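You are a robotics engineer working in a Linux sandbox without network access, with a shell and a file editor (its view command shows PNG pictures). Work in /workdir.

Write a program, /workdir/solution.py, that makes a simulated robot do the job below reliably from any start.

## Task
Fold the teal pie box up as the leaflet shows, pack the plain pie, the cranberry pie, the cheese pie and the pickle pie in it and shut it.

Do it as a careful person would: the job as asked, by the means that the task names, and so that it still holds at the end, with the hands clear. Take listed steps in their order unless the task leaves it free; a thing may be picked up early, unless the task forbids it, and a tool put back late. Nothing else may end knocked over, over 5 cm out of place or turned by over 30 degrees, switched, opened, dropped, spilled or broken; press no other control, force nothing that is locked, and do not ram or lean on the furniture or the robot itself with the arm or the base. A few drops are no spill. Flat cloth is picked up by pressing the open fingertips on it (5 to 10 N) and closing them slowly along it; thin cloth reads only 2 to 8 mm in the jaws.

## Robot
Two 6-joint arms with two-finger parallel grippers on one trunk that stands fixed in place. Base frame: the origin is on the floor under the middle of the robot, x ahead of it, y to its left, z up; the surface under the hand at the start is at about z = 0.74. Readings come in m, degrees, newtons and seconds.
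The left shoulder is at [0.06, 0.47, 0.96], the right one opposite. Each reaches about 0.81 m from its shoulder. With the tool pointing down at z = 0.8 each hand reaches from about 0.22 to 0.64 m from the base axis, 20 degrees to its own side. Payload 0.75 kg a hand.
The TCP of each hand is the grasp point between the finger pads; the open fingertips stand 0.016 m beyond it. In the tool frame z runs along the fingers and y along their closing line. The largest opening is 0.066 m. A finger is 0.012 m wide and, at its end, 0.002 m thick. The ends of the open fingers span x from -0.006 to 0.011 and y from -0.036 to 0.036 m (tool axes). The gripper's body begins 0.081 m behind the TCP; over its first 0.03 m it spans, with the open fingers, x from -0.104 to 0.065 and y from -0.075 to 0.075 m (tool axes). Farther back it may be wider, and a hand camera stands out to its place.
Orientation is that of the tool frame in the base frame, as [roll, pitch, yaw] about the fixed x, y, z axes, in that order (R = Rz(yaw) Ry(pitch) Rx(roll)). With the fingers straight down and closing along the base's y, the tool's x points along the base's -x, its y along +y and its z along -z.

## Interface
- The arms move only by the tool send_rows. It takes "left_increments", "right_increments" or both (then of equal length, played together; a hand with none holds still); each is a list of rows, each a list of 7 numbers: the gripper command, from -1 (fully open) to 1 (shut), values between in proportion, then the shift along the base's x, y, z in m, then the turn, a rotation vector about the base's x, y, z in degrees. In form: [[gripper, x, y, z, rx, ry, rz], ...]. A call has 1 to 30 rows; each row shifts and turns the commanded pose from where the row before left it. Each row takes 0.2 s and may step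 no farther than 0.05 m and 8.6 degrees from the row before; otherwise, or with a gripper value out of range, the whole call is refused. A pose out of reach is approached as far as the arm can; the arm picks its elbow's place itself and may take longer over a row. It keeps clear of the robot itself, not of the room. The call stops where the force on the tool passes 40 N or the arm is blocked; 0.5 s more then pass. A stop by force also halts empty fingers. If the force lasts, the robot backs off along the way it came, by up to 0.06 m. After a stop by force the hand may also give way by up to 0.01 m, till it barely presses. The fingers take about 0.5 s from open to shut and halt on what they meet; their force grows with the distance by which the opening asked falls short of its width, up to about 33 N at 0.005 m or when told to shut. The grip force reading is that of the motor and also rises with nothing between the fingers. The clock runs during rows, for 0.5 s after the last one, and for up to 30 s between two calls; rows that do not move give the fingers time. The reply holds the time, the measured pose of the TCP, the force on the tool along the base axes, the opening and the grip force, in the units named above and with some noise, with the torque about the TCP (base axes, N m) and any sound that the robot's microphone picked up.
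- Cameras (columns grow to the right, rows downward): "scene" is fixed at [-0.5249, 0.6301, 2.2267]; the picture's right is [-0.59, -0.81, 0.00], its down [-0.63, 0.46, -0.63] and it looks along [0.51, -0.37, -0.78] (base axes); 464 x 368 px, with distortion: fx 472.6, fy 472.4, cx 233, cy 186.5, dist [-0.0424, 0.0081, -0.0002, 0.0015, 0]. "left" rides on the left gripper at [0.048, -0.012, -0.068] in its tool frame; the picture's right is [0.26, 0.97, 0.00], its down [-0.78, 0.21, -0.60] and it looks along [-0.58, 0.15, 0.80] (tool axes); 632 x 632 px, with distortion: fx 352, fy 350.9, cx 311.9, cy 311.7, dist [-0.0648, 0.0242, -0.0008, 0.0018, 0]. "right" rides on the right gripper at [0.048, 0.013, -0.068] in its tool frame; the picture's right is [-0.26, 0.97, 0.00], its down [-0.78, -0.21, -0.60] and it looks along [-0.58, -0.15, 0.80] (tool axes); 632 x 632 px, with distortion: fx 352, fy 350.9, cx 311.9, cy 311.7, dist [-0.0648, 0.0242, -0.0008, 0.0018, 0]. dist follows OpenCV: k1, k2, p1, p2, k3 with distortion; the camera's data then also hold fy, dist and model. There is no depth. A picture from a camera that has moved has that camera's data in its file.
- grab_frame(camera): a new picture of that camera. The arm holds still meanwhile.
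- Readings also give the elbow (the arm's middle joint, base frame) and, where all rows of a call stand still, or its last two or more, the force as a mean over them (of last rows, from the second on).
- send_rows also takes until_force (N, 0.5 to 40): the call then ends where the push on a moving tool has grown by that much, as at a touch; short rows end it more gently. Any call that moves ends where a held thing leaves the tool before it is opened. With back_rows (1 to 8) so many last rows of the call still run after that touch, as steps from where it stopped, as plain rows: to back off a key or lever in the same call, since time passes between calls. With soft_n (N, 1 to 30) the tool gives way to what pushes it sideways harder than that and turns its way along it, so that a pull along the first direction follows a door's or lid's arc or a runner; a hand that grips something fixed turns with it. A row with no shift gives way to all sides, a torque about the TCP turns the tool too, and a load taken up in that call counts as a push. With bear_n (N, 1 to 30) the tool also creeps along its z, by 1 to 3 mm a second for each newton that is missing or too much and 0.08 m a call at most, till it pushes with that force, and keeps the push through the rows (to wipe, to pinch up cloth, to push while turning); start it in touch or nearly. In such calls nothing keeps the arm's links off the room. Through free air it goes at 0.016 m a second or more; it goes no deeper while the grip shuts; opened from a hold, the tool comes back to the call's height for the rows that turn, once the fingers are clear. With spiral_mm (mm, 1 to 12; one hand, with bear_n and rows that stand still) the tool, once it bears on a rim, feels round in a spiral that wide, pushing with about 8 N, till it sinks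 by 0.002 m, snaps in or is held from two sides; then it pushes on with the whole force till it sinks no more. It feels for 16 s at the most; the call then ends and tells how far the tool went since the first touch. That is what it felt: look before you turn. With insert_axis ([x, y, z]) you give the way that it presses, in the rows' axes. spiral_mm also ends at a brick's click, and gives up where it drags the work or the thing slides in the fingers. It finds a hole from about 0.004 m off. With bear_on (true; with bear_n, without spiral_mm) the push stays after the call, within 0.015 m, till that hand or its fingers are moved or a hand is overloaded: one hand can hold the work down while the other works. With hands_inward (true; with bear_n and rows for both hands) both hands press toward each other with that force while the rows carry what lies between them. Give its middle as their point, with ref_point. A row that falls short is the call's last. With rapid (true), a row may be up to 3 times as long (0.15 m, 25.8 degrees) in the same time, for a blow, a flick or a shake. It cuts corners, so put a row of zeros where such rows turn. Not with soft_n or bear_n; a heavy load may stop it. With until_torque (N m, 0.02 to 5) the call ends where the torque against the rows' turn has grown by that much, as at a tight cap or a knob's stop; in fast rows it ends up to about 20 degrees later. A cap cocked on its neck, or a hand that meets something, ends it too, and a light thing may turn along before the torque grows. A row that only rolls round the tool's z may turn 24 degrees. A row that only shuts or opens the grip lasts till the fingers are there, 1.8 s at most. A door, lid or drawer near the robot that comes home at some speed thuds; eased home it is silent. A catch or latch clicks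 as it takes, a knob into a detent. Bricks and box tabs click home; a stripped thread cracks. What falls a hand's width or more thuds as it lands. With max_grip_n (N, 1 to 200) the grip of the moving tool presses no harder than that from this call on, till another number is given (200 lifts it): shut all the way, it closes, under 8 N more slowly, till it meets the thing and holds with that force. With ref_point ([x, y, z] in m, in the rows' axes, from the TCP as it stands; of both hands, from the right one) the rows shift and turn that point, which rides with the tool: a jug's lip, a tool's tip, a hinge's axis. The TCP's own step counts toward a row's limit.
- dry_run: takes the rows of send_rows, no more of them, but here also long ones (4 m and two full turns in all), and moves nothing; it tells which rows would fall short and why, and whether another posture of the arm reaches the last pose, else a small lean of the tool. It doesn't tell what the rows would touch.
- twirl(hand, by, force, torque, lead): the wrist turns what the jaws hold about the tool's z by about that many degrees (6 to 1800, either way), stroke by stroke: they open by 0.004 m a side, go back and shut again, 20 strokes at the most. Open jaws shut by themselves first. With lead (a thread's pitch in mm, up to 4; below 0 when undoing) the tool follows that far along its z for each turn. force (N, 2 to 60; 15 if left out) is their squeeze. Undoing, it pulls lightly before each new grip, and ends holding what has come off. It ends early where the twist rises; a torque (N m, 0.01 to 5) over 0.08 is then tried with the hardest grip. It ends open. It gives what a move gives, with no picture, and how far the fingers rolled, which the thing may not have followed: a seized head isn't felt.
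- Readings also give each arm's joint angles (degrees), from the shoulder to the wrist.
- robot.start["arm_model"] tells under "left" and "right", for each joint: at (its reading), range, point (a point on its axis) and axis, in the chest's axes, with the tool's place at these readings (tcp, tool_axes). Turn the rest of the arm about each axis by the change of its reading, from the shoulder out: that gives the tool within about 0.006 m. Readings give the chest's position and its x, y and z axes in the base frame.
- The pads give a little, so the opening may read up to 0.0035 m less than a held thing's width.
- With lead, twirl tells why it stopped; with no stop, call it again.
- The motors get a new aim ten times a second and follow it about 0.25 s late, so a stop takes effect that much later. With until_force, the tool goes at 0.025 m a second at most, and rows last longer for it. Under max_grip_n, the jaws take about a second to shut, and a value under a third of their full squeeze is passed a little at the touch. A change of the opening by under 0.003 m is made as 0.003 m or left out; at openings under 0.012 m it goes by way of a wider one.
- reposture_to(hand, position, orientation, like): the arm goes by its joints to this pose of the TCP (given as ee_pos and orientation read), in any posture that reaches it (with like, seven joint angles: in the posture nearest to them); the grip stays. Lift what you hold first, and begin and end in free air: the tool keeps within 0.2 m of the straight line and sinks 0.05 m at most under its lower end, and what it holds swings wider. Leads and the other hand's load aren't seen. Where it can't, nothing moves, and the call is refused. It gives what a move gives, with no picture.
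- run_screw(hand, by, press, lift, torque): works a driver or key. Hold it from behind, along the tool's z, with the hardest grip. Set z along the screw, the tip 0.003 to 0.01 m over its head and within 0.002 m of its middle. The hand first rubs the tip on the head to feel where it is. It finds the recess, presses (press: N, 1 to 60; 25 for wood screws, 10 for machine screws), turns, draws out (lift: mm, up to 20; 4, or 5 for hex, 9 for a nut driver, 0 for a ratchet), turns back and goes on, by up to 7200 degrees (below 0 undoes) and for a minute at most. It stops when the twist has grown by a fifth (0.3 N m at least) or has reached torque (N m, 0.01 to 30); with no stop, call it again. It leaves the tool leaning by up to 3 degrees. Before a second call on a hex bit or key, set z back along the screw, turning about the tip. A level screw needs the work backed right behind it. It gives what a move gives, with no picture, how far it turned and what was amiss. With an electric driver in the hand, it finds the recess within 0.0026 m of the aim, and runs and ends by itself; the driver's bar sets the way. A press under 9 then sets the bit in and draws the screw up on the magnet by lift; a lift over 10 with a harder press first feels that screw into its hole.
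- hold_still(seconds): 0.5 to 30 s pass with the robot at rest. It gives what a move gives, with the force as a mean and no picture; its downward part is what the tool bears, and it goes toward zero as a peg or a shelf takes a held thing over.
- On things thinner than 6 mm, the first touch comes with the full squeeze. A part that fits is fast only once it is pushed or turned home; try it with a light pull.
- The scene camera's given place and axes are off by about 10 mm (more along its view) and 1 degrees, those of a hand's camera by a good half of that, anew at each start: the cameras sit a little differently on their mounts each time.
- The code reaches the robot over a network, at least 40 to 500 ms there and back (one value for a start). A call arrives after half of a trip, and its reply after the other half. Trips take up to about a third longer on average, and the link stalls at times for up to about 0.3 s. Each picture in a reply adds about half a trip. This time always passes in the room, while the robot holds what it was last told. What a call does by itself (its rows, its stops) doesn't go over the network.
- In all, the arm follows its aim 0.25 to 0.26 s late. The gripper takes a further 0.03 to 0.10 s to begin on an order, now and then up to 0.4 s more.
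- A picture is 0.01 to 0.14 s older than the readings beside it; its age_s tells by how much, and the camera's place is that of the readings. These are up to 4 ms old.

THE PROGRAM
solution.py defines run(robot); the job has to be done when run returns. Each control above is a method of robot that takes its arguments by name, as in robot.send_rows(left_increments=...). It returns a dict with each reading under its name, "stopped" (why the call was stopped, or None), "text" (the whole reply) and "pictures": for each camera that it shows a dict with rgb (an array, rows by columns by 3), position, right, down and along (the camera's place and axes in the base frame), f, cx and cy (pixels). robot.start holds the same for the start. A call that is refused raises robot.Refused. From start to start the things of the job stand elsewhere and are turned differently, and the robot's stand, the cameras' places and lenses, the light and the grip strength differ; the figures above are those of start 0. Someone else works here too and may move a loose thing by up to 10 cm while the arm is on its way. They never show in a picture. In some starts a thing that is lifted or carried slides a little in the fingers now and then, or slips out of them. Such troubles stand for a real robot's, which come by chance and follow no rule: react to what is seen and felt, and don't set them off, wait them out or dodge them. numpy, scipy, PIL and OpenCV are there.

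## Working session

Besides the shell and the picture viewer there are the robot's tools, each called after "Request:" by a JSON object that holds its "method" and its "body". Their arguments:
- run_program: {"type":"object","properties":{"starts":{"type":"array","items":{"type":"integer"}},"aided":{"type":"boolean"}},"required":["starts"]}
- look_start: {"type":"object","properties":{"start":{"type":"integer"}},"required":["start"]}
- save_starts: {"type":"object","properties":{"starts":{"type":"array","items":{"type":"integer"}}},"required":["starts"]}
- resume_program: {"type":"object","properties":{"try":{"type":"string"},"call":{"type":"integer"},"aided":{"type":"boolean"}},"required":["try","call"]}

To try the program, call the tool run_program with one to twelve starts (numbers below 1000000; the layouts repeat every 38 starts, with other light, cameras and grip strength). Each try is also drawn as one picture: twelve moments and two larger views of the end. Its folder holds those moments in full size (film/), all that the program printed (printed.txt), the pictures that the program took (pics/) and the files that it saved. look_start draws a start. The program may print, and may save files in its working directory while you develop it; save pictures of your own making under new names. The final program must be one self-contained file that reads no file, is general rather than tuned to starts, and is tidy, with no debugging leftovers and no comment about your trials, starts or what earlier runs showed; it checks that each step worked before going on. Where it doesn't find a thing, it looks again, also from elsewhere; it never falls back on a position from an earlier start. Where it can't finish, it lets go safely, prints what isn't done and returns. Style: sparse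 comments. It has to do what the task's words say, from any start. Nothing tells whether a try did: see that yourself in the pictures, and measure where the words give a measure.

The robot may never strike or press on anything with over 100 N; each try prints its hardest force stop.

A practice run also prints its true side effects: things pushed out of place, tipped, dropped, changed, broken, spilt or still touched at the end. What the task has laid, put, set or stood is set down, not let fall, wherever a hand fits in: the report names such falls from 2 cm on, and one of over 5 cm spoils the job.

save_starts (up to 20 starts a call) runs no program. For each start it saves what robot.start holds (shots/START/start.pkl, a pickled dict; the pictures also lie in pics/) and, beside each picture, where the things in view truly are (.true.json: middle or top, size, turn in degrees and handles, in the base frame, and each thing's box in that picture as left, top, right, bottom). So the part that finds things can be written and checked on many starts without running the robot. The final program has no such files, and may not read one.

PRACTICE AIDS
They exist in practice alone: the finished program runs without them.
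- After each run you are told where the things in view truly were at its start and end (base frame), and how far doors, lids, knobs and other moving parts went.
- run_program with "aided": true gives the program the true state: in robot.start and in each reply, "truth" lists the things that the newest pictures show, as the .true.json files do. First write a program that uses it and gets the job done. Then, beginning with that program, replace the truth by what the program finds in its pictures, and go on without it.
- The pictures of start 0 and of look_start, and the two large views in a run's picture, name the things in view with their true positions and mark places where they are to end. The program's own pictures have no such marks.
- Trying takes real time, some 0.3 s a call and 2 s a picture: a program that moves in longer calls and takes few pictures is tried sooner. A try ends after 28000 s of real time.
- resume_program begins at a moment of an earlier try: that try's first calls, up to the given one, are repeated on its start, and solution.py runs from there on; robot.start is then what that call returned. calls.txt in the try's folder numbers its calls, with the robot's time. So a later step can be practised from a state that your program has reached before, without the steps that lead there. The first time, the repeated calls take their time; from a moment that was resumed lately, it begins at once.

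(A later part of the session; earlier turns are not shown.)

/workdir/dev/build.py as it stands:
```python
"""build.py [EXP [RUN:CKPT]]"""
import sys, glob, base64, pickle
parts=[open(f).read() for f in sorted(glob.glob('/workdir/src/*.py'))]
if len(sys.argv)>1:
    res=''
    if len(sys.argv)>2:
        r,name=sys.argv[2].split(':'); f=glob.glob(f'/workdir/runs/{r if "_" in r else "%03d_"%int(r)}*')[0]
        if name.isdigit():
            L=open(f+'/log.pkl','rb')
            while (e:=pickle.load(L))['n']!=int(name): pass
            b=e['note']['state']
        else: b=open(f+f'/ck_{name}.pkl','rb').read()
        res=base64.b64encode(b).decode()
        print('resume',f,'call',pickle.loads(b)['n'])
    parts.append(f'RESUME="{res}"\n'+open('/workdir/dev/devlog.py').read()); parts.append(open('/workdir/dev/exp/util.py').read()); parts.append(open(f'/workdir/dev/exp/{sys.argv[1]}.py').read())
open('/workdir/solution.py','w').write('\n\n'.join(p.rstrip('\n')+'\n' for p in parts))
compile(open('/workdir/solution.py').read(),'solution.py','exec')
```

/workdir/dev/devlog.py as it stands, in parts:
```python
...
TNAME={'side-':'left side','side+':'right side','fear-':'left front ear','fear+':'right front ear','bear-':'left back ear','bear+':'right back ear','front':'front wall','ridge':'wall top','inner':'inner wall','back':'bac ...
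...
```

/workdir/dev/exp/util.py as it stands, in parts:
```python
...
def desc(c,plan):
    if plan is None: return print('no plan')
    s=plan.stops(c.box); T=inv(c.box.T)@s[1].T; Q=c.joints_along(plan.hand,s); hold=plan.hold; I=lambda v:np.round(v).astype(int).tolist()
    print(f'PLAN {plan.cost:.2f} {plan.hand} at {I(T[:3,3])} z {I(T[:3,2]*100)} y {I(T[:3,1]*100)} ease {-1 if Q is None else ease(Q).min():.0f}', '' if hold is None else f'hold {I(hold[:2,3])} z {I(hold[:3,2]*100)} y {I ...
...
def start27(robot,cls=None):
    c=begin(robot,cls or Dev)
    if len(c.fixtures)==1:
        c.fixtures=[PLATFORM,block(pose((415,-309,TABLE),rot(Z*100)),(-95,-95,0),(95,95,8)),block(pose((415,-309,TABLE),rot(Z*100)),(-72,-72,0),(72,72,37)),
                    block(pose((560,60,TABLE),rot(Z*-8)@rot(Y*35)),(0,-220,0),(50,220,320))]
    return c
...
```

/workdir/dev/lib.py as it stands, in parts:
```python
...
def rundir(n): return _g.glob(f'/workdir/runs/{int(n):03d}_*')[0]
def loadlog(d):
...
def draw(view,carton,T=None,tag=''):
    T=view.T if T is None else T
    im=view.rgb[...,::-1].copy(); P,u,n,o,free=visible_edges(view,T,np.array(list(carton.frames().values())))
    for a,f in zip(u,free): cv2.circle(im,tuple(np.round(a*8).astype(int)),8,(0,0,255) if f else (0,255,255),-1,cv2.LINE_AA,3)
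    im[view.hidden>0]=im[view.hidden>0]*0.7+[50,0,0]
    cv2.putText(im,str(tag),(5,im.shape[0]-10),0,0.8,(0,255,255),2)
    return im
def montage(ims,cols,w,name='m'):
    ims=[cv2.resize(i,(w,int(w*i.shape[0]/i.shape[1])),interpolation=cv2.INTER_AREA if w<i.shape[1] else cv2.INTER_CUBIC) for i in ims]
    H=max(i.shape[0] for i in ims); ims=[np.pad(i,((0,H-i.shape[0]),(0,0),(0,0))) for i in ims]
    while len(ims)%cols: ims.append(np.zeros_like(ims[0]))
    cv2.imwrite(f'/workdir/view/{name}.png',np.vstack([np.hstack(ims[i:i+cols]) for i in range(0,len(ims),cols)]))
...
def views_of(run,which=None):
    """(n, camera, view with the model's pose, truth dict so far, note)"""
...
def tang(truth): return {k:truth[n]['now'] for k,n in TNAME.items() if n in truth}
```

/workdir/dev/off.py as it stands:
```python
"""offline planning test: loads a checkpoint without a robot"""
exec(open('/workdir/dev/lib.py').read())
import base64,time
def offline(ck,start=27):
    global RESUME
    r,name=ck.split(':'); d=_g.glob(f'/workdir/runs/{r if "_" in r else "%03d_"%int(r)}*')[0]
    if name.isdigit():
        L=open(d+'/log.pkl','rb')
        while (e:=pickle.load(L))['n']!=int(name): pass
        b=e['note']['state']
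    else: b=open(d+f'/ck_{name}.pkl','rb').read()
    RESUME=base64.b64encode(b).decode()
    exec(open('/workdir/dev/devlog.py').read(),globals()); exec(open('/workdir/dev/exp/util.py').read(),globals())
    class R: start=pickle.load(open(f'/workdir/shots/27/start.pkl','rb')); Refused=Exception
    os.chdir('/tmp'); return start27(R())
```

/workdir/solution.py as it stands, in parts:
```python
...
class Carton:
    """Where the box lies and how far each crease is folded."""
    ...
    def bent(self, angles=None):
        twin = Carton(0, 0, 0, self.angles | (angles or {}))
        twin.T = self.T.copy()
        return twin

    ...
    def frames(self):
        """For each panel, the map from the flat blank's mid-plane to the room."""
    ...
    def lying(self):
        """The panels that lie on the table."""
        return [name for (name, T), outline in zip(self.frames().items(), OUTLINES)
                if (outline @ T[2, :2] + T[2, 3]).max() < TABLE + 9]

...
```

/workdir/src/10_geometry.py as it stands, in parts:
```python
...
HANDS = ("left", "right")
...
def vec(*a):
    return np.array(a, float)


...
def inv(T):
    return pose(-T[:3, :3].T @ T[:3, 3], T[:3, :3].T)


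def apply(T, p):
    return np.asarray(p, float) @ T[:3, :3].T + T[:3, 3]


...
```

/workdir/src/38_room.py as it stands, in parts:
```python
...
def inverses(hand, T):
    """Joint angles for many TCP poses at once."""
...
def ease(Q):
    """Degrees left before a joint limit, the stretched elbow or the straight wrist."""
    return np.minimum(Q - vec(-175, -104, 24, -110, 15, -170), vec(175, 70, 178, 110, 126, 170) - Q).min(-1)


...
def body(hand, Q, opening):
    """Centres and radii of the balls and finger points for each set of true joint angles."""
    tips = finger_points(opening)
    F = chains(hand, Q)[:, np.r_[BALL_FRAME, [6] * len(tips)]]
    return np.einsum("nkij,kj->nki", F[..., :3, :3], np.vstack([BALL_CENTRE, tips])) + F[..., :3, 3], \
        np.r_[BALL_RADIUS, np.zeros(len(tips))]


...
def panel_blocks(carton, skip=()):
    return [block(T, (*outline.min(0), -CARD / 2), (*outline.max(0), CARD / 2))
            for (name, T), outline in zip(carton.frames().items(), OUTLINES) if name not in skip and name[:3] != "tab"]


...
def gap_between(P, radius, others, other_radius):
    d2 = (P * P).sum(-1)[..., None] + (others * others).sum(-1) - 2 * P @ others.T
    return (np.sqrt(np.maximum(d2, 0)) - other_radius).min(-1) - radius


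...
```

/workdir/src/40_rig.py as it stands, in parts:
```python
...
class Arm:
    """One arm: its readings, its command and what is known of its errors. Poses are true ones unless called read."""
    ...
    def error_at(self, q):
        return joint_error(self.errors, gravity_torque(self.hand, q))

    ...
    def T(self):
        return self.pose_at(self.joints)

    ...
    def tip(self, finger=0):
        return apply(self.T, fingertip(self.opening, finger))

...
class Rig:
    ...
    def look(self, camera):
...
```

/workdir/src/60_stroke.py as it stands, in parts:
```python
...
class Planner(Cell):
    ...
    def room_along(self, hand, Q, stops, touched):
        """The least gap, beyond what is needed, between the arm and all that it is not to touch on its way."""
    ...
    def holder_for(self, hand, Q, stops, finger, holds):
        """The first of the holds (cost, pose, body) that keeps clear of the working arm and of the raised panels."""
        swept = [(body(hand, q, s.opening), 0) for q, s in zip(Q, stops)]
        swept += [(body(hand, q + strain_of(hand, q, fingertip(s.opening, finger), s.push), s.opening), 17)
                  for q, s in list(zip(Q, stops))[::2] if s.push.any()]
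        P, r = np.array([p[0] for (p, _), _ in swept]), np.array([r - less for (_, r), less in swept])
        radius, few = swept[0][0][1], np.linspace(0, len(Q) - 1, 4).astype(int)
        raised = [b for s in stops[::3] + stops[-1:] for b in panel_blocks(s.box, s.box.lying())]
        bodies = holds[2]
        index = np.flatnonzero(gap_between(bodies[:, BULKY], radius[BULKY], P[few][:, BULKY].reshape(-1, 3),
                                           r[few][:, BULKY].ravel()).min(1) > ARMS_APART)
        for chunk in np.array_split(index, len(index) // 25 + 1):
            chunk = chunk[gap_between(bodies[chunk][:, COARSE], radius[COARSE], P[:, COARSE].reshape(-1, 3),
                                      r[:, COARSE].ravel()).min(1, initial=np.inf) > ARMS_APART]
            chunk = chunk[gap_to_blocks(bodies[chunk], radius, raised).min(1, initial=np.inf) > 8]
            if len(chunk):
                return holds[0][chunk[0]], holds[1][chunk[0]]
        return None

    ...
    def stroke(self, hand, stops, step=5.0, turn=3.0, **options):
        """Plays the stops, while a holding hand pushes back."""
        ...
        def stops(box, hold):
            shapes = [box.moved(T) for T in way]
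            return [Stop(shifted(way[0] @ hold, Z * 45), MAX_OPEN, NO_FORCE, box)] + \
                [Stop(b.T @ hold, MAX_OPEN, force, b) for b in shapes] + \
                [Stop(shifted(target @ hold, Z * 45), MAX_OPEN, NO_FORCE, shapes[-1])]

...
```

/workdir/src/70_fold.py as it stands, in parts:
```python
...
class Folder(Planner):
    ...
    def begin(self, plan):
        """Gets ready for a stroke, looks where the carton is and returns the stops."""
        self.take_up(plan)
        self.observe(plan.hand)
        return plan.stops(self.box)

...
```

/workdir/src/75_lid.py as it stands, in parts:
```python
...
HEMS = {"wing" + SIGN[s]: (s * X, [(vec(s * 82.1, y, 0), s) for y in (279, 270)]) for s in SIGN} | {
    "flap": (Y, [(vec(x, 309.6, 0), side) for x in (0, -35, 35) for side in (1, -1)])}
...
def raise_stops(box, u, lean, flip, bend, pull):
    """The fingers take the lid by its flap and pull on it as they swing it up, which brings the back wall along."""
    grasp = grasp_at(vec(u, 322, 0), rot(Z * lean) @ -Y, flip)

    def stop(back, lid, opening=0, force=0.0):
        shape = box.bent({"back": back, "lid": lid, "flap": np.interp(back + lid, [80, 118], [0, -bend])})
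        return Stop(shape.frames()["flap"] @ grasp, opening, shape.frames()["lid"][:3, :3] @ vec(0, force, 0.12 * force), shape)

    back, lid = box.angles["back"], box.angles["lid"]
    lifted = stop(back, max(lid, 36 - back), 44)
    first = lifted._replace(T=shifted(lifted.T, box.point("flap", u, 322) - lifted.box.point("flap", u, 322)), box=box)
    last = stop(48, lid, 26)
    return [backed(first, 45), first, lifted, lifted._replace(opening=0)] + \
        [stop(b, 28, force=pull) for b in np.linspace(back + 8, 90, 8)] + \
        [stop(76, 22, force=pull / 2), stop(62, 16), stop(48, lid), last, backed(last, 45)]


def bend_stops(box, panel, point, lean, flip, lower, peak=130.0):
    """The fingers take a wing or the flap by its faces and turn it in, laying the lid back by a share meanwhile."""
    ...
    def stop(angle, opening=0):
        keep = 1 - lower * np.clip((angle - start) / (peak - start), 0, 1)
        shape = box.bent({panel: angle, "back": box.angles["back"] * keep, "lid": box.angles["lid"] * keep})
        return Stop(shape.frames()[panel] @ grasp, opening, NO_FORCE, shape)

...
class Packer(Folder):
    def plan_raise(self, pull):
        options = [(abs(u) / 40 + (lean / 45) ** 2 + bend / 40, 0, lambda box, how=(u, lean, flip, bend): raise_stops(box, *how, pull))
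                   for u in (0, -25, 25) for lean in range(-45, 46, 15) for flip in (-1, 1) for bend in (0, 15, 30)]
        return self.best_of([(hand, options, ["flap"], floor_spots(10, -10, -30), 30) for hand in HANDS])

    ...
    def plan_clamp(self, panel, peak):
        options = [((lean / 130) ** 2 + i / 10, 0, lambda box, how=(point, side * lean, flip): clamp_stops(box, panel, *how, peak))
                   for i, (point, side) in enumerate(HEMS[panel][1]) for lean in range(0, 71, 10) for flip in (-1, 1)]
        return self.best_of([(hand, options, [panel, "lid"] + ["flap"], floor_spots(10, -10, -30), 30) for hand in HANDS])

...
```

Request:
{"method": "resume_program", "body": {"try": "045_start27", "call": 461, "aided": true}}

```text
start 27: the program crashed; ended at 1417 s after 12 calls; force stops 0; side effects: pie box is still touched; picture: runs/047_start27/film.png
truly, at the start (base frame, m): teal pie box middle [0.365, 0.06, 0.741], turned -12.0 degrees; plain pie middle [0.466, -0.345, 0.76], turned 100.0 degrees; teal pie box inside top [0.366, 0.062, 0.743], turned -12.0 degrees; cranberry pie middle [0.45, -0.258, 0.76], turned 140.0 degrees; cheese pie middle [0.379, -0.36, 0.76], turned -180.0 degrees; pickle pie middle [0.363, -0.274, 0.76], turned -140.0 degrees; teal pie box left front ear middle [0.235, -0.032, 0.741], turned to -0.0 degrees (shut 90.0, open 0.0); teal pie box left side middle [0.258, 0.082, 0.741], turned to 0.0 degrees (shut 90.0, open 0.0); teal pie box front wall middle [0.342, -0.052, 0.741], turned to -0.0 degrees (shut 90.0, open 0.0); teal pie box wall top middle [0.337, -0.077, 0.741], turned to 0.0 degrees (shut 90.0, open 0.0); teal pie box inner wall middle [0.332, -0.102, 0.741], turned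 to 0.0 degrees (shut 90.0, open 0.0); pie tray middle [0.415, -0.309, 0.744], turned 100.0 degrees; teal pie box right front ear middle [0.449, -0.076, 0.741], turned to -0.0 degrees (shut 90.0, open 0.0); teal pie box left back ear middle [0.281, 0.194, 0.741], turned to 0.0 degrees (shut 90.0, open 0.0); teal pie box right side middle [0.472, 0.039, 0.741], turned to 0.0 degrees (shut 90.0, open 0.0); teal pie box back wall middle [0.388, 0.172, 0.741], turned to -0.0 degrees (shut 90.0, open 0.0)
truly, at the end (base frame, m): teal pie box middle [0.41, 0.046, 0.741], turned 3.0 degrees; teal pie box inside top [0.41, 0.048, 0.743], turned 3.0 degrees; cheese pie middle [0.379, -0.36, 0.76], turned -180.0 degrees; pickle pie middle [0.363, -0.274, 0.76], turned -140.0 degrees; teal pie box lid flap middle [0.397, 0.295, 0.916], turned to 1.0 degrees (shut 90.0, open 0.0); teal pie box inner wall middle [0.414, -0.039, 0.765], turned to 98.4 degrees (shut 90.0, open 0.0); teal pie box left side middle [0.323, 0.042, 0.764], turned to 88.6 degrees (shut 90.0, open 0.0); teal pie box right side middle [0.497, 0.05, 0.764], turned to 88.6 degrees (shut 90.0, open 0.0); teal pie box front wall middle [0.414, -0.046, 0.764], turned to 89.5 degrees (shut 90.0, open 0.0); teal pie box wall top middle [0.414, -0.042, 0.787], turned to 80.6 degrees (shut 90.0, open 0.0); teal pie box right front ear middle [0.473, -0.039, 0.765], turned to 89.9 degrees (shut 90.0, open 0.0); teal pie box left back ear middle [0.343, 0.134, 0.765], turned to 83.6 degrees (shut 90.0, open 0.0); teal pie box back wall middle [0.404, 0.156, 0.755], turned to 36.6 degrees (shut 90.0, open 0.0); teal pie box right back ear middle [0.467, 0.14, 0.765], turned to 83.6 degrees (shut 90.0, open 0.0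); teal pie box lid middle [0.4, 0.229, 0.835], turned to 13.8 degrees (shut 90.0, open 0.0); teal pie box left lid wing middle [0.301, 0.225, 0.837], turned to 0.1 degrees (shut 90.0, open 0.0)
truly, parts that move: teal pie box left front ear turns from 90 (shut) to 0 (open) degrees: -0 at the start, -0 to -0 on the way, -0 at the end; teal pie box left side turns from 90 (shut) to 0 (open) degrees: 0 at the start, 0 to 90.2 on the way, 88.6 at the end; teal pie box front wall turns from 90 (shut) to 0 (open) degrees: -0 at the start, -0 to 89.5 on the way, 89.5 at the end; teal pie box wall top turns from 90 (shut) to 0 (open) degrees: 0 at the start, 0 to 80.6 on the way, 80.6 at the end; teal pie box inner wall turns from 90 (shut) to 0 (open) degrees: 0 at the start, 0 to 98.4 on the way, 98.4 at the end; teal pie box right front ear turns from 90 (shut) to 0 (open) degrees: -0 at the start, -0 to 89.9 on the way, 89.9 at the end; teal pie box left back ear turns from 90 (shut) to 0 (open) degrees: 0 at the start, 0 to 88.9 on the way, 83.6 at the end; teal pie box right side turns from 90 (shut) to 0 (open) degrees: 0 at the start, 0 to 88.7 on the way, 88.6 at the end
PLAN 0.85 left at [-1, 333, 42] z [26, -78, -57] y [0, 59, -81] ease 25 hold [0, 1] z [21, 35, -91] y [-86, 50]
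464  see l [397.5  53.5] 0.1 170/186 || side-=90 side+=89 fear+=90 bear-=78 bear+=78 inner=98 lid=10 flap=1 box=398,51,0
468   open 2.7 lag [-20.8 -25.6 -10.8] F 33 || side-=89 side+=88 bear-=89 bear+=89 back=83 lid=24 box=417,40,-2
473  see l [409.1  48.3] 3.0 156/203 || side+=89 bear-=84 bear+=84 front=90 ridge=81 back=37 lid=14 box=410,46,3
CKPT up 473
no plan
Traceback (most recent call last):
  File "solution.py", line 1722, in run
    c.play_plan(c.plan_bend(w),-6,3); ckpt(c,'b'+w)
    ~~~~~~~~~~~^^^^^^^^^^^^^^^^^^^^^
  File "solution.py", line 1622, in play_plan
    stops = self.begin(plan)
  File "solution.py", line 1464, in begin
    self.take_up(plan)
    ~~~~~~~~~~~~^^^^^^
  File "solution.py", line 1706, in take_up
    def take_up(c,plan): desc(c,plan); super().take_up(plan)
                                       ~~~~~~~~~~~~~~~^^^^^^
  File "solution.py", line 1158, in take_up
    hand, mate, first = plan.hand, self.other(plan.hand), plan.stops(self.box)[0]
                        ^^^^^^^^^
AttributeError: 'NoneType' object has no attribute 'hand'
```

```bash
cd /workdir
cat dev/an10.py; ls runs/047_start27 runs/047_start27/film runs/047_start27/pics; cat runs/047_start27/calls.txt | tail -14 | cut -c1-200
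```

```text
exec(open('/workdir/dev/lib.py').read())
L=loadlog(rundir(sys.argv[1])); h=sys.argv[2]; a,b=int(sys.argv[3]),int(sys.argv[4])
np.set_printoptions(precision=1)
for e in L:
    if not a<=e['n']<=b or e['name']!='send_rows': continue
    r=e['reply']; nt=e['note']; A=Arm(h,r); A.errors=nt[h]['errors']
    J=jacobian(h,A.joints); W=np.r_[A.force,np.array(r[h+'_moment'])*1000]
    print(e['n'],'aim-q',nt[h]['aimed']-A.joints,'cmd-q',nt[h]['command']-A.joints,'F',A.force,'tau',J.T@W/1000)
print(A.joints)
runs/047_start27:
calls.txt
ck_up.pkl
film
film.png
log.pkl
pics
printed.txt
solution.py

runs/047_start27/film:
00_1346s.png
01_1346s.png
02_1346s.png
03_1346s.png
04_1346s.png
05_1346s.png
06_1417s.png
07_1417s.png
08_1417s.png
09_1417s.png
10_1417s.png
11_1417s.png

runs/047_start27/pics:
533_left.json
533_left.png
536_left.json
536_left.png
540_left.json
540_left.png
545_left.json
545_left.png
460 1345.8 s send_rows
461 1345.9 s grab_frame
462 1351.8 s send_rows
463 1353.0 s send_rows
464 1353.2 s grab_frame
465 1360.1 s send_rows
466 1366.7 s send_rows
467 1373.0 s send_rows
468 1373.1 s grab_frame
469 1404.0 s hold_still
470 1410.7 s send_rows
471 1413.9 s send_rows
472 1416.3 s send_rows
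473 1416.4 s grab_frame
```

View /workdir/runs/047_start27/film.png

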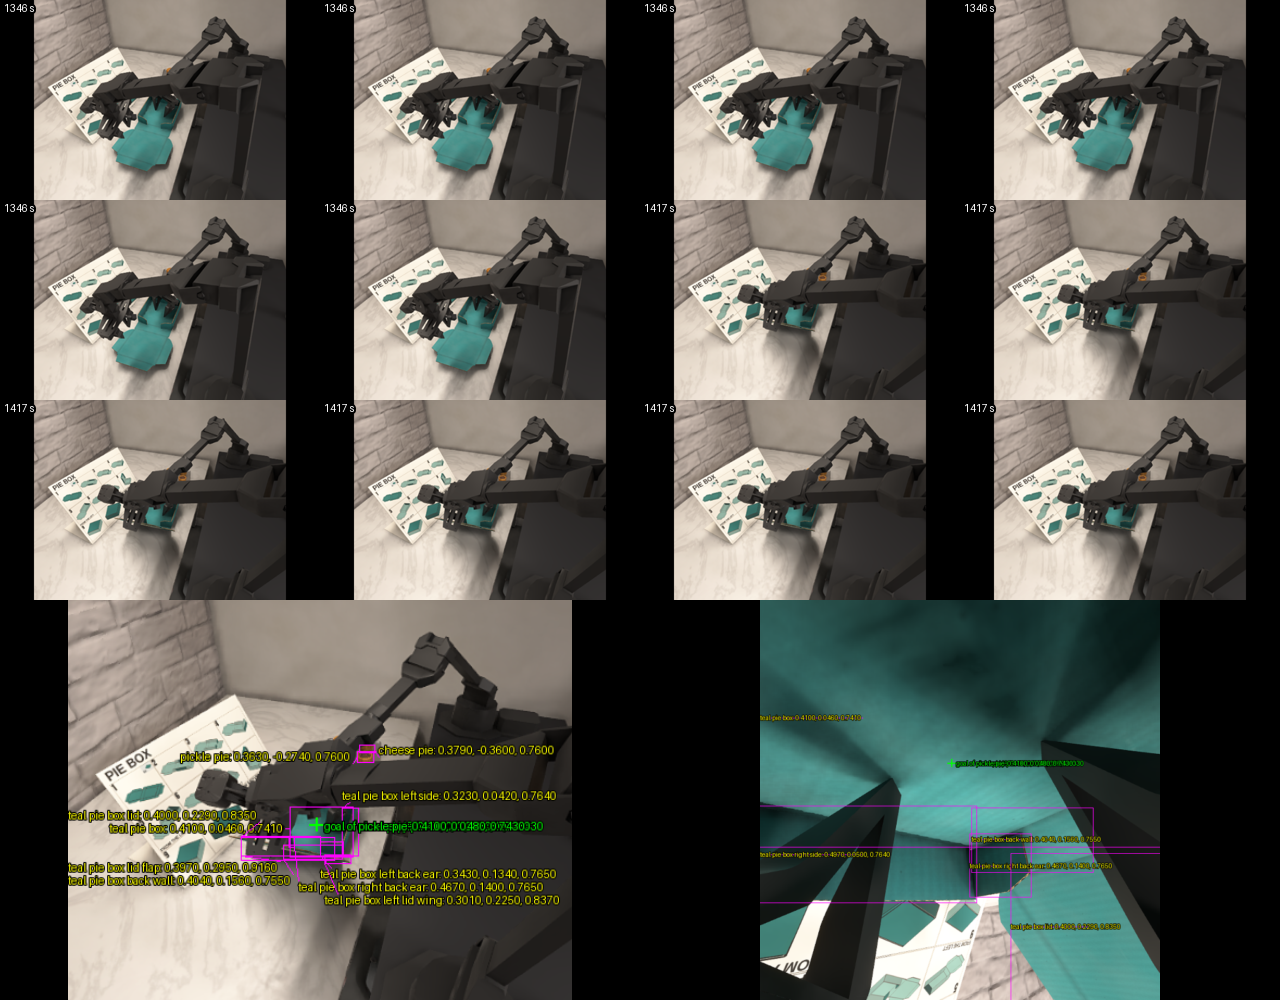

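```bash
cd /workdir && python3 dev/an10.py 47 left 464 472; python3 dev/an10.py 47 right 464 472; cat > /tmp/t3.py <<'E'
exec(open('/workdir/dev/lib.py').read())
L=loadlog(rundir(47))
for e in L:
    if e['name']=='send_rows':
        r=e['reply']; print(e['n'],len(e['kw'].get('left_increments',[])),[l for l in r['text'].splitlines() if not l.startswith(("left","right","clock","chest","taken","truth"))])
        A={h:Arm(h,r) for h in HANDS}
        for h in HANDS: A[h].errors=e['note'][h]['errors']
        B={h:body(h,A[h].joints+A[h].error_at(A[h].joints),A[h].opening) for h in HANDS}
        g=gap_between(B['left'][0],B['left'][1],B['right'][0][0],B['right'][1])[0]; print('  gap',g.min().round(),g.argmin(), A['left'].joints, A['left'].tip(), A['right'].tip())
E
python3 /tmp/t3.py
```

```text
465 aim-q [ 0.   0.1 -0.1 -0.3  0.1  0.5] cmd-q [-0.1 -1.2  0.  -0.3  0.1  0.4] F [ 4.5  2.3 -0.4] tau [ 1.1 -0.2 -1.6 -0.5 -0.6 -0. ]
466 aim-q [ 0.4 -0.1  0.3  0.3  0.   0.5] cmd-q [ 0.5 -0.7 -1.3  0.5 -0.2  0.3] F [-4.9  2.7 -7. ] tau [-0.4  3.   4.2 -0.1  1.7 -0.1]
467 aim-q [-2.9  1.2 -0.4 -1.3 -1.2 -2. ] cmd-q [-4.4  0.3 -2.  -1.2 -1.5 -1.9] F [-12.1  30.6   4.5] tau [ 5.8 -2.3  5.   2.   6.7  0.4]
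470 aim-q [-0.3 -0.3 -0.   0.1  0.3  1.2] cmd-q [-0.2 -1.6 -0.  -0.1 -0.   1.3] F [ 8.4 -5.  -1.7] tau [ 0.6  0.7 -2.3 -0.1 -1.8 -0.2]
471 aim-q [ 0.1 -0.2 -0.1  0.1 -0.   0.1] cmd-q [ 0.3 -1.1 -0.1 -0.2  0.1  0.3] F [ 5.2 -3.  -1.7] tau [ 0.   0.5 -1.3 -0.2 -0.9  0. ]
472 aim-q [ 0.3  0.2 -0.2 -0.1  0.3  0.5] cmd-q [ 0.5 -0.9 -1.2 -0.1  0.4  0.3] F [ 0.9 -1.1 -2.2] tau [-0.2  0.7  0.4  0.1 -0.2  0. ]
[-11.3 -10.6 124.6 -41.3  47.8   3.4]
465 aim-q [-0.1  0.3 -0.4  0.3  0.1 -0.5] cmd-q [-0.2  2.   1.1  0.   1.3 -0.7] F [ 3.   5.2 20.8] tau [  0.3 -14.3  -9.2   0.4  -2.8   0.1]
466 aim-q [-0.   0.2 -0.2 -0.1 -0.5 -0. ] cmd-q [-0.   1.6  1.  -0.2  0.6 -0.2] F [ 0.2  2.3 20.5] tau [  0.5 -13.1  -7.6   0.1  -1.9   0.1]
467 aim-q [ 2.   0.3 -0.5 -0.   0.3 -1.1] cmd-q [ 2.9  1.3  0.1  0.3  0.9 -1.3] F [ -1.6 -12.8  18.4] tau [ -3.7 -11.1  -4.5  -0.   -1.3   0.3]
470 aim-q [ 1.1  0.5 -0.8 -0.1  0.2  0.6] cmd-q [ 1.   1.8  0.4 -0.1  1.3  0.4] F [ 4.9  2.4 20.1] tau [ -1.5 -13.3  -8.3   0.   -2.3   0. ]
471 aim-q [ 1.1  0.5 -0.9 -0.1  0.4  0.5] cmd-q [ 1.   1.8  0.2 -0.1  1.4  0.4] F [ 3.3  3.3 19.8] tau [ -0.4 -13.1  -8.1   0.2  -2.2   0. ]
472 aim-q [ 1.1  0.5 -0.9 -0.1  0.4  0.5] cmd-q [ 1.   1.8  0.2 -0.1  1.4  0.4] F [ 4.1  1.8 20. ] tau [ -1.3 -13.1  -8.    0.   -2.1  -0. ]
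[55.8 54.6 63.5  1.6 38.7 -5. ]
462 23 []
  gap 289.0 36 [ 23.41  26.7  132.67 -77.5   58.75  76.59] [385.02 411.41 796.81] [400.29  57.77 745.54]
463 3 []
  gap 286.0 36 [ 22.69  26.8  132.5  -77.67  58.64  75.99] [385.73 407.9  796.51] [400.29  57.77 745.54]
465 27 []
  gap 224.0 36 [  9.13  15.23 134.8  -83.41  55.04  63.55] [395.96 340.01 849.99] [400.19  57.67 745.54]
466 30 []
  gap 119.0 36 [-34.84   1.58 107.78  -7.06  50.13 -37.01] [396.22 212.08 956.06] [399.69  57.13 745.5 ]
467 28 []
  gap 46.0 36 [-53.77  38.53  50.26  16.54  94.13 -53.73] [418.27  86.47 962.06] [418.65  45.45 745.65]
470 30 []
  gap 136.0 36 [-30.43  -0.41 112.16 -13.93  45.86 -30.6 ] [399.21 227.35 950.96] [410.14  49.8  745.44]
471 12 []
  gap 164.0 36 [-15.09  -3.67 125.26 -45.34  40.22   6.55] [396.07 273.75 929.67] [409.95  49.91 745.45]
472 8 []
  gap 202.0 36 [-11.34 -10.6  124.57 -41.34  47.79   3.43] [384.69 296.83 968.  ] [409.95  49.91 745.45]
```

```bash
cd /workdir && python3 - <<'E'
p='src/60_stroke.py'; s=open(p).read()
s=s.replace("""        raised = [b for s in stops[::3] + stops[-1:] for b in panel_blocks(s.box, s.box.lying())]
""","""        raised = list({T.round(1).tobytes(): (T, half) for s in stops for T, half in panel_blocks(s.box, s.box.lying())}.values())
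""")
open(p,'w').write(s)
p='src/38_room.py'; s=open(p).read()
s=s.replace("Q - vec(-175, -104, 24, -110, 15, -170), vec(175, 70, 178, 110, 126, 170) - Q","Q - vec(-175, -104, 24, -150, 15, -170), vec(175, 70, 178, 150, 126, 170) - Q")
open(p,'w').write(s)
E
cat > /tmp/t2.py <<'E'
exec(open('/workdir/dev/off.py').read())
c=offline('45:nip')
desc(c,c.plan_raise(7))
c.box=c.box.bent({'back':40,'lid':14})
hand='left'
for w in ('wing-','wing+'):
  for point,side in HEMS[w][1][:1]:
   for lean in (15,30,45,60,70):
    for flip in (-1,1):
        S=bend_stops(c.box,w,point,side*lean,flip,0)
        Q=inverses(hand,np.array([s.T for s in S]))
        rooms=[c.room_along(hand,Q[i:i+1],S[i:i+1],[w]) for i in range(11)]
        print(w,lean,flip,'ease',ease(Q)[:11].round().astype(int).tolist(),'room',np.round(rooms).astype(int).tolist(),Q[[1,10],2:].round().astype(int).tolist())
E
python3 /tmp/t2.py
```

```text
PLAN 1.31 left at [-1, 333, 42] z [26, -78, -57] y [0, 59, -81] ease 25 hold [-1, 5] z [11, 39, -91] y [97, -26]
wing- 15 -1 ease [19, 21, 21, 2, -6, 6, 14, 20, 22, 18, 10] room [8, 0, 0, 14, 14, 14, 14, 13, 13, 11, 8] [[157, 107, 76, 149], [75, -2, 116, -153]]
wing- 15 1 ease [20, 21, 21, 31, 43, 54, 46, 37, 27, 18, 10] room [-26, -26, -26, -10, 14, 14, 14, 13, 13, 11, 8] [[157, 107, 76, -32], [74, -2, 116, 27]]
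wing- 30 -1 ease [4, 13, 13, -7, 4, 15, 22, 25, 25, 22, 18] room [41, 21, 14, 13, 13, 13, 12, 12, 12, 10, 7] [[162, 121, 56, 157], [85, -7, 102, -152]]
wing- 30 1 ease [13, 16, 16, 26, 37, 43, 52, 50, 40, 31, 24] room [11, -6, -6, 13, 13, 13, 12, 12, 12, 10, 7] [[162, 120, 57, -24], [84, -7, 102, 28]]
wing- 45 -1 ease [-1, 10, 10, 3, 19, 28, 34, 34, 31, 27, 21] room [45, 20, 13, 12, 12, 12, 11, 11, 11, 9, 6] [[162, 137, 28, 160], [97, -12, 88, -149]]
wing- 45 1 ease [12, 14, 14, 13, 19, 29, 39, 49, 53, 45, 38] room [45, 20, 13, 12, 12, 12, 11, 11, 11, 9, 6] [[162, 136, 29, -20], [95, -13, 88, 31]]
wing- 60 -1 ease [-3, -7, -7, -7, 6, 18, 28, 37, 42, 35, 27] room [37, 19, 12, 12, 11, 11, 11, 11, 10, 7, -2] [[156, -119, 8, 71], [108, -20, 73, -143]]
wing- 60 1 ease [-4, -8, -8, -7, 6, 18, 28, 37, 46, 53, 53] room [37, 19, 12, 12, 11, 11, 11, 11, 10, 8, 3] [[157, -130, 7, -100], [107, -20, 73, 36]]
wing- 70 -1 ease [15, 6, 6, 5, 10, 17, 25, 32, 39, 43, 33] room [32, 19, 11, 11, 11, 11, 10, 10, 6, -2, -4] [[151, -68, 21, 26], [116, -26, 64, -137]]
wing- 70 1 ease [-1, 5, 5, 4, 10, 17, 25, 32, 39, 45, 49] room [32, 18, 11, 11, 11, 11, 10, 10, 10, 5, -4] [[152, -69, 20, -153], [115, -26, 64, 42]]
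wing+ 15 -1 ease [-27, -26, -26, -28, -26, -20, -13, 10, 29, 39, 46] room [-4, 1, -4, -7, -4, -4, 0, 13, 13, 11, 8] [[11, -58, 152, -23], [102, 58, 64, 33]]
wing+ 15 1 ease [-28, -26, -26, -29, -26, -21, -13, 11, 30, 34, 24] room [-4, 2, -3, -5, -4, -4, 1, 13, 13, 11, 8] [[11, -58, 152, 157], [103, 58, 64, -146]]
wing+ 30 -1 ease [-18, -16, -16, -17, -16, -13, 2, 24, 37, 46, 36] room [0, 6, -4, -4, -4, -3, 12, 12, 12, 10, 7] [[11, -51, 142, -18], [106, 46, 51, 46]]
wing+ 30 1 ease [-18, -16, -16, -18, -16, -13, 5, 25, 38, 42, 35] room [1, 7, -4, -4, -4, -2, 12, 12, 12, 10, 7] [[11, -51, 142, 162], [106, 46, 50, -133]]
wing+ 45 -1 ease [-13, -13, -13, -13, -13, 10, 24, 35, 43, 42, 26] room [16, 18, 11, 5, 10, 12, 11, 11, 11, 9, 6] [[11, -46, 131, -16], [108, 26, 41, 68]]
wing+ 45 1 ease [-13, -2, -2, -13, -2, 11, 25, 36, 44, 42, 25] room [20, 20, 13, 10, 12, 12, 11, 11, 11, 9, 6] [[22, -43, 128, 169], [108, 26, 40, -111]]
wing+ 60 -1 ease [14, 20, 20, 21, 24, 29, 35, 41, 48, 36, 23] room [37, 19, 12, 12, 11, 11, 11, 11, 10, 8, 3] [[54, -37, 103, 0], [108, -2, 38, 98]]
wing+ 60 1 ease [-7, -9, -9, 3, 15, 27, 36, 42, 48, 36, 24] room [37, 19, 12, 12, 11, 11, 11, 11, 10, 7, -2] [[57, -37, 102, -179], [107, -3, 39, -81]]
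wing+ 70 -1 ease [29, 29, 29, 30, 33, 36, 40, 45, 45, 36, 28] room [32, 18, 11, 11, 11, 11, 10, 10, 10, 5, -4] [[69, -37, 89, 4], [106, -20, 43, 116]]
wing+ 70 1 ease [-7, -6, -6, 6, 19, 32, 41, 45, 45, 36, 28] room [32, 19, 11, 11, 11, 11, 10, 10, 6, -2, -4] [[71, -37, 88, -176], [106, -20, 43, -63]]
```

```bash
cd /workdir && python3 - <<'E'
p='src/75_lid.py'; s=open(p).read()
s=s.replace("last = stop(48, lid, 26)","last = stop(46, lid + 6, 26)").replace("stop(62, 16), stop(48, lid), last","stop(62, 18), stop(46, lid + 6), last")
open(p,'w').write(s)
E
python3 dev/build.py e2 45:nip
```

```text
resume /workdir/runs/045_start27 call 461
```

Request:
{"method": "resume_program", "body": {"try": "045_start27", "call": 461, "aided": true}}

```text
start 27: the program ran to its end; ended at 1597 s after 71 calls; force stops 0; side effects: pie box is still touched; picture: runs/048_start27/film.png
truly, at the start (base frame, m): teal pie box middle [0.365, 0.06, 0.741], turned -12.0 degrees; plain pie middle [0.466, -0.345, 0.76], turned 100.0 degrees; teal pie box inside top [0.366, 0.062, 0.743], turned -12.0 degrees; cranberry pie middle [0.45, -0.258, 0.76], turned 140.0 degrees; cheese pie middle [0.379, -0.36, 0.76], turned -180.0 degrees; pickle pie middle [0.363, -0.274, 0.76], turned -140.0 degrees; teal pie box left front ear middle [0.235, -0.032, 0.741], turned to -0.0 degrees (shut 90.0, open 0.0); teal pie box left side middle [0.258, 0.082, 0.741], turned to 0.0 degrees (shut 90.0, open 0.0); teal pie box front wall middle [0.342, -0.052, 0.741], turned to -0.0 degrees (shut 90.0, open 0.0); teal pie box wall top middle [0.337, -0.077, 0.741], turned to 0.0 degrees (shut 90.0, open 0.0); teal pie box inner wall middle [0.332, -0.102, 0.741],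 turned to 0.0 degrees (shut 90.0, open 0.0); pie tray middle [0.415, -0.309, 0.744], turned 100.0 degrees; teal pie box right front ear middle [0.449, -0.076, 0.741], turned to -0.0 degrees (shut 90.0, open 0.0); teal pie box left back ear middle [0.281, 0.194, 0.741], turned to 0.0 degrees (shut 90.0, open 0.0); teal pie box right side middle [0.472, 0.039, 0.741], turned to 0.0 degrees (shut 90.0, open 0.0); teal pie box back wall middle [0.388, 0.172, 0.741], turned to -0.0 degrees (shut 90.0, open 0.0)
truly, at the end (base frame, m): teal pie box middle [0.392, 0.057, 0.741], turned 4.0 degrees; plain pie middle [0.466, -0.345, 0.76], turned 100.0 degrees; teal pie box inside top [0.392, 0.059, 0.743], turned 4.0 degrees; cranberry pie middle [0.45, -0.258, 0.76], turned 140.0 degrees; cheese pie middle [0.379, -0.36, 0.76], turned -180.0 degrees; pickle pie middle [0.363, -0.274, 0.76], turned -140.0 degrees; teal pie box lid flap middle [0.372, 0.323, 0.874], turned to 83.4 degrees (shut 90.0, open 0.0); teal pie box left side middle [0.305, 0.051, 0.764], turned to 88.5 degrees (shut 90.0, open 0.0); teal pie box inner wall middle [0.399, -0.027, 0.765], turned to 98.4 degrees (shut 90.0, open 0.0); teal pie box right side middle [0.479, 0.064, 0.764], turned to 88.5 degrees (shut 90.0, open 0.0); teal pie box wall top middle [0.399, -0.031, 0.787], turned to 80.6 degrees (shut 90.0, open 0.0); teal pie box left back ear middle [0.323, 0.146, 0.765], turned to 78.5 degrees (shut 90.0, open 0.0); teal pie box back wall middle [0.383, 0.17, 0.75], turned to 21.0 degrees (shut 90.0, open 0.0); teal pie box right front ear middle [0.457, -0.026, 0.765], turned to 89.9 degrees (shut 90.0, open 0.0); teal pie box right back ear middle [0.447, 0.155, 0.765], turned to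 78.6 degrees (shut 90.0, open 0.0); teal pie box lid middle [0.376, 0.261, 0.808], turned to 14.3 degrees (shut 90.0, open 0.0)
truly, parts that move: teal pie box left front ear turns from 90 (shut) to 0 (open) degrees: -0 at the start, -0 to 89.8 on the way, 89.6 at the end; teal pie box left side turns from 90 (shut) to 0 (open) degrees: 0 at the start, 0 to 90.2 on the way, 88.5 at the end; teal pie box front wall turns from 90 (shut) to 0 (open) degrees: -0 at the start, -0 to 89.4 on the way, 89.4 at the end; teal pie box wall top turns from 90 (shut) to 0 (open) degrees: 0 at the start, 0 to 80.6 on the way, 80.6 at the end; teal pie box inner wall turns from 90 (shut) to 0 (open) degrees: 0 at the start, 0 to 98.4 on the way, 98.4 at the end; teal pie box right front ear turns from 90 (shut) to 0 (open) degrees: -0 at the start, -0 to 89.9 on the way, 89.9 at the end; teal pie box left back ear turns from 90 (shut) to 0 (open) degrees: 0 at the start, 0 to 90.1 on the way, 78.5 at the end; teal pie box right side turns from 90 (shut) to 0 (open) degrees: 0 at the start, 0 to 88.7 on the way, 88.5 at the end
-1, 5] z [11, 39, -91] y [97, -26]
468  see l [397.3  52.7] -0.0 168/181 || side-=90 side+=89 fear+=90 bear-=78 bear+=78 inner=98 lid=10 flap=1 box=398,51,0
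472   open 1.9 lag [ 0.6 -0.6  0.6] F 18 || side-=89 side+=88 bear-=90 bear+=90 back=91 lid=27 flap=-13 box=398,50,0
477  see l [396.7  51.7] -0.0 127/166 || side+=89 bear-=85 bear+=85 back=44 lid=17 flap=0 box=397,50,0
CKPT up 477
PLAN 0.61 left at [-117, 196, 161] z [87, -24, -44] y [0, -87, 49] ease 17 hold [-1, 5] z [11, 39, -91] y [97, -26]
480  see l [399.1  53.1] 0.2 189/227 || 
484   open 1.9 lag [1.1 1.  0.2] F 7 || wing-=128
488  see l [399.1  53.2] 0.3 118/146 || fear-=90 front=89 ridge=81 lid=16 wing-=73
CKPT bwing- 488
PLAN 0.61 left at [-120, 189, 161] z [87, -25, -44] y [0, -87, 49] ease 20 hold [-1, 5] z [11, 39, -91] y [97, -26]
490  see l [400.   54.2] 0.4 140/166 || 
492   open 11.4 lag [0.6 0.3 0.3] F 3 || bear-=86 bear+=86 back=51 lid=18 box=398,50,-1
495  see l [400.   53.9] -0.6 144/171 || bear-=85 bear+=85 back=44 lid=17
CKPT cwing- 495
PLAN 2.67 left at [112, 195, 160] z [-50, -42, -76] y [0, 87, -49] ease 2 hold [-1, 5] z [11, 39, -91] y [97, -26]
498  see l [397.5  52.5] -1.3 199/255 || 
502   open 1.9 lag [ 0.5 -1.6 -0.9] F 5 || bear-=84 bear+=84 back=41 lid=20 wing+=128
506  see l [399.4  52.5] -0.8 150/163 || lid=16 wing+=73
CKPT bwing+ 506
PLAN 0.58 left at [115, 205, 164] z [-34, -51, -79] y [0, 84, -54] ease 24 hold [-1, 5] z [11, 39, -91] y [97, -26]
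508  see l [397.   53.1] -1.3 192/270 || 
510   open 11.0 lag [-5.6 -7.8 -2.7] F 12 || bear-=85 bear+=85 back=46 wing+=74 box=392,55,4
513  see l [390.8  58.1] 3.9 208/275 || back=44 wing+=73 box=392,56,4
CKPT cwing+ 513
PLAN 0.82 left at [-1, 228, 213] z [26, -48, -84] y [0, 87, -50] ease 20 hold [-1, 5] z [11, 39, -91] y [97, -26]
515  see l [392.1  58.4] 4.2 151/190 || lid=17
519   open 1.9 lag [ 0.2 -1.2 -0.3] F 8 || bear-=79 bear+=79 back=22 flap=128
523  see l [393.   58.3] 4.1 62/65 || side-=88 side+=88 bear-=80 bear+=80 back=23 lid=15 flap=73
CKPT bflap 523
PLAN 0.14 left at [3, 293, 154] z [0, -78, -62] y [0, 62, -78] ease 42 hold [-1, 5] z [11, 39, -91] y [97, -26]
526  see l [391.2  58.9] 4.0 92/121 || 
527 ! stopped in row 23 (left hand): the held thing left the tool; the commanded pose is now the measured one
529   open 11.4 lag [-1.3 -3.3  0.2] F 8 || side-=89 bear-=78 bear+=78 back=15 lid=25 flap=160
532  see l [391.3  60.3] 4.6 134/196 || side-=88 bear+=79 back=21 lid=14 flap=83 box=392,57,4
CKPT cflap 532
```

```bash
cd /workdir
cat > /tmp/t3.py <<'E'
exec(open('/workdir/dev/lib.py').read())
ims=[]
for n,h,v,truth,note in views_of(48,(490,492,508,510,526,529)):
    b=Carton(0,0,0,tang(truth)); b.T=note['box'][0]
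    ims.append(draw(v,b,tag=n))
montage(ims,3,480)
E
python3 /tmp/t3.py
```

```text
(no output)
```

View /workdir/view/m.png

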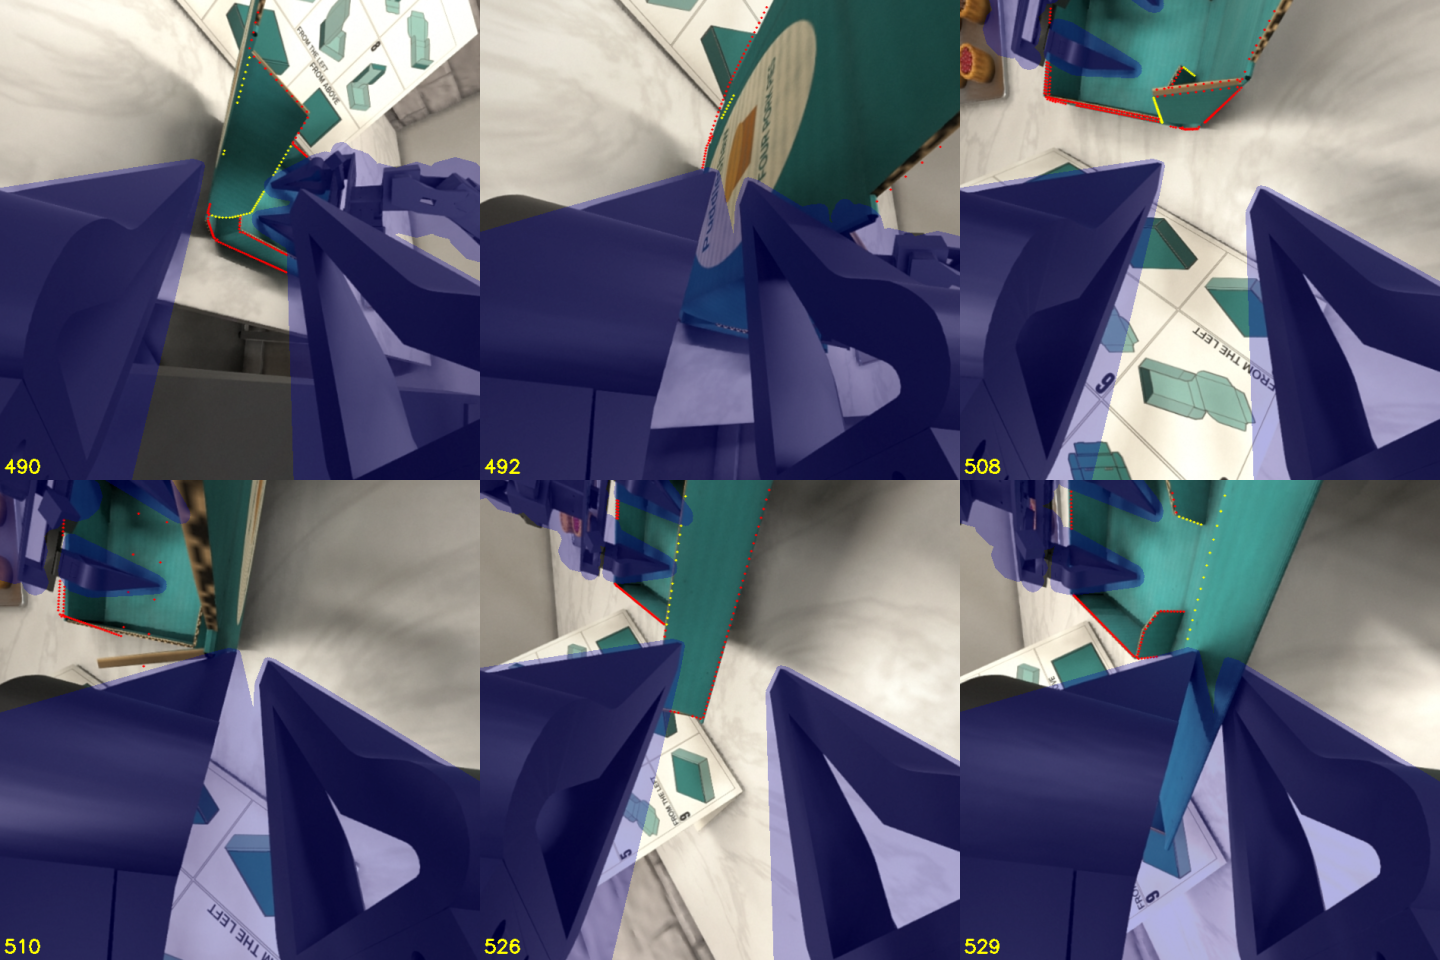

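```bash
cd /workdir && cat > dev/exp/e2.py <<'E'
def run(robot):
    c=start27(robot); p=c.plan_clamp('wing-',160); S=c.begin(p); h=p.hand
    c.stroke(h,S[:2])
    for s in S[2:8]:
        c.stroke(h,[s],step=3); c.look('left'); t=c.robot.truth
        b=c.box.bent({k:t[TNAME[k]]['now'] for k in ('back','lid','wing-')}); F=inv(b.frames()['lid'])
        print(c.robot.n,round(s.box.angles['wing-']),'tips',[apply(F,c[h].tip(f)) for f in (1,-1)],{k:round(b.angles[k],1) for k in ('back','lid','wing-')})
E
python3 dev/build.py e2 48:bwing-
```

```text
resume /workdir/runs/048_start27 call 488
```

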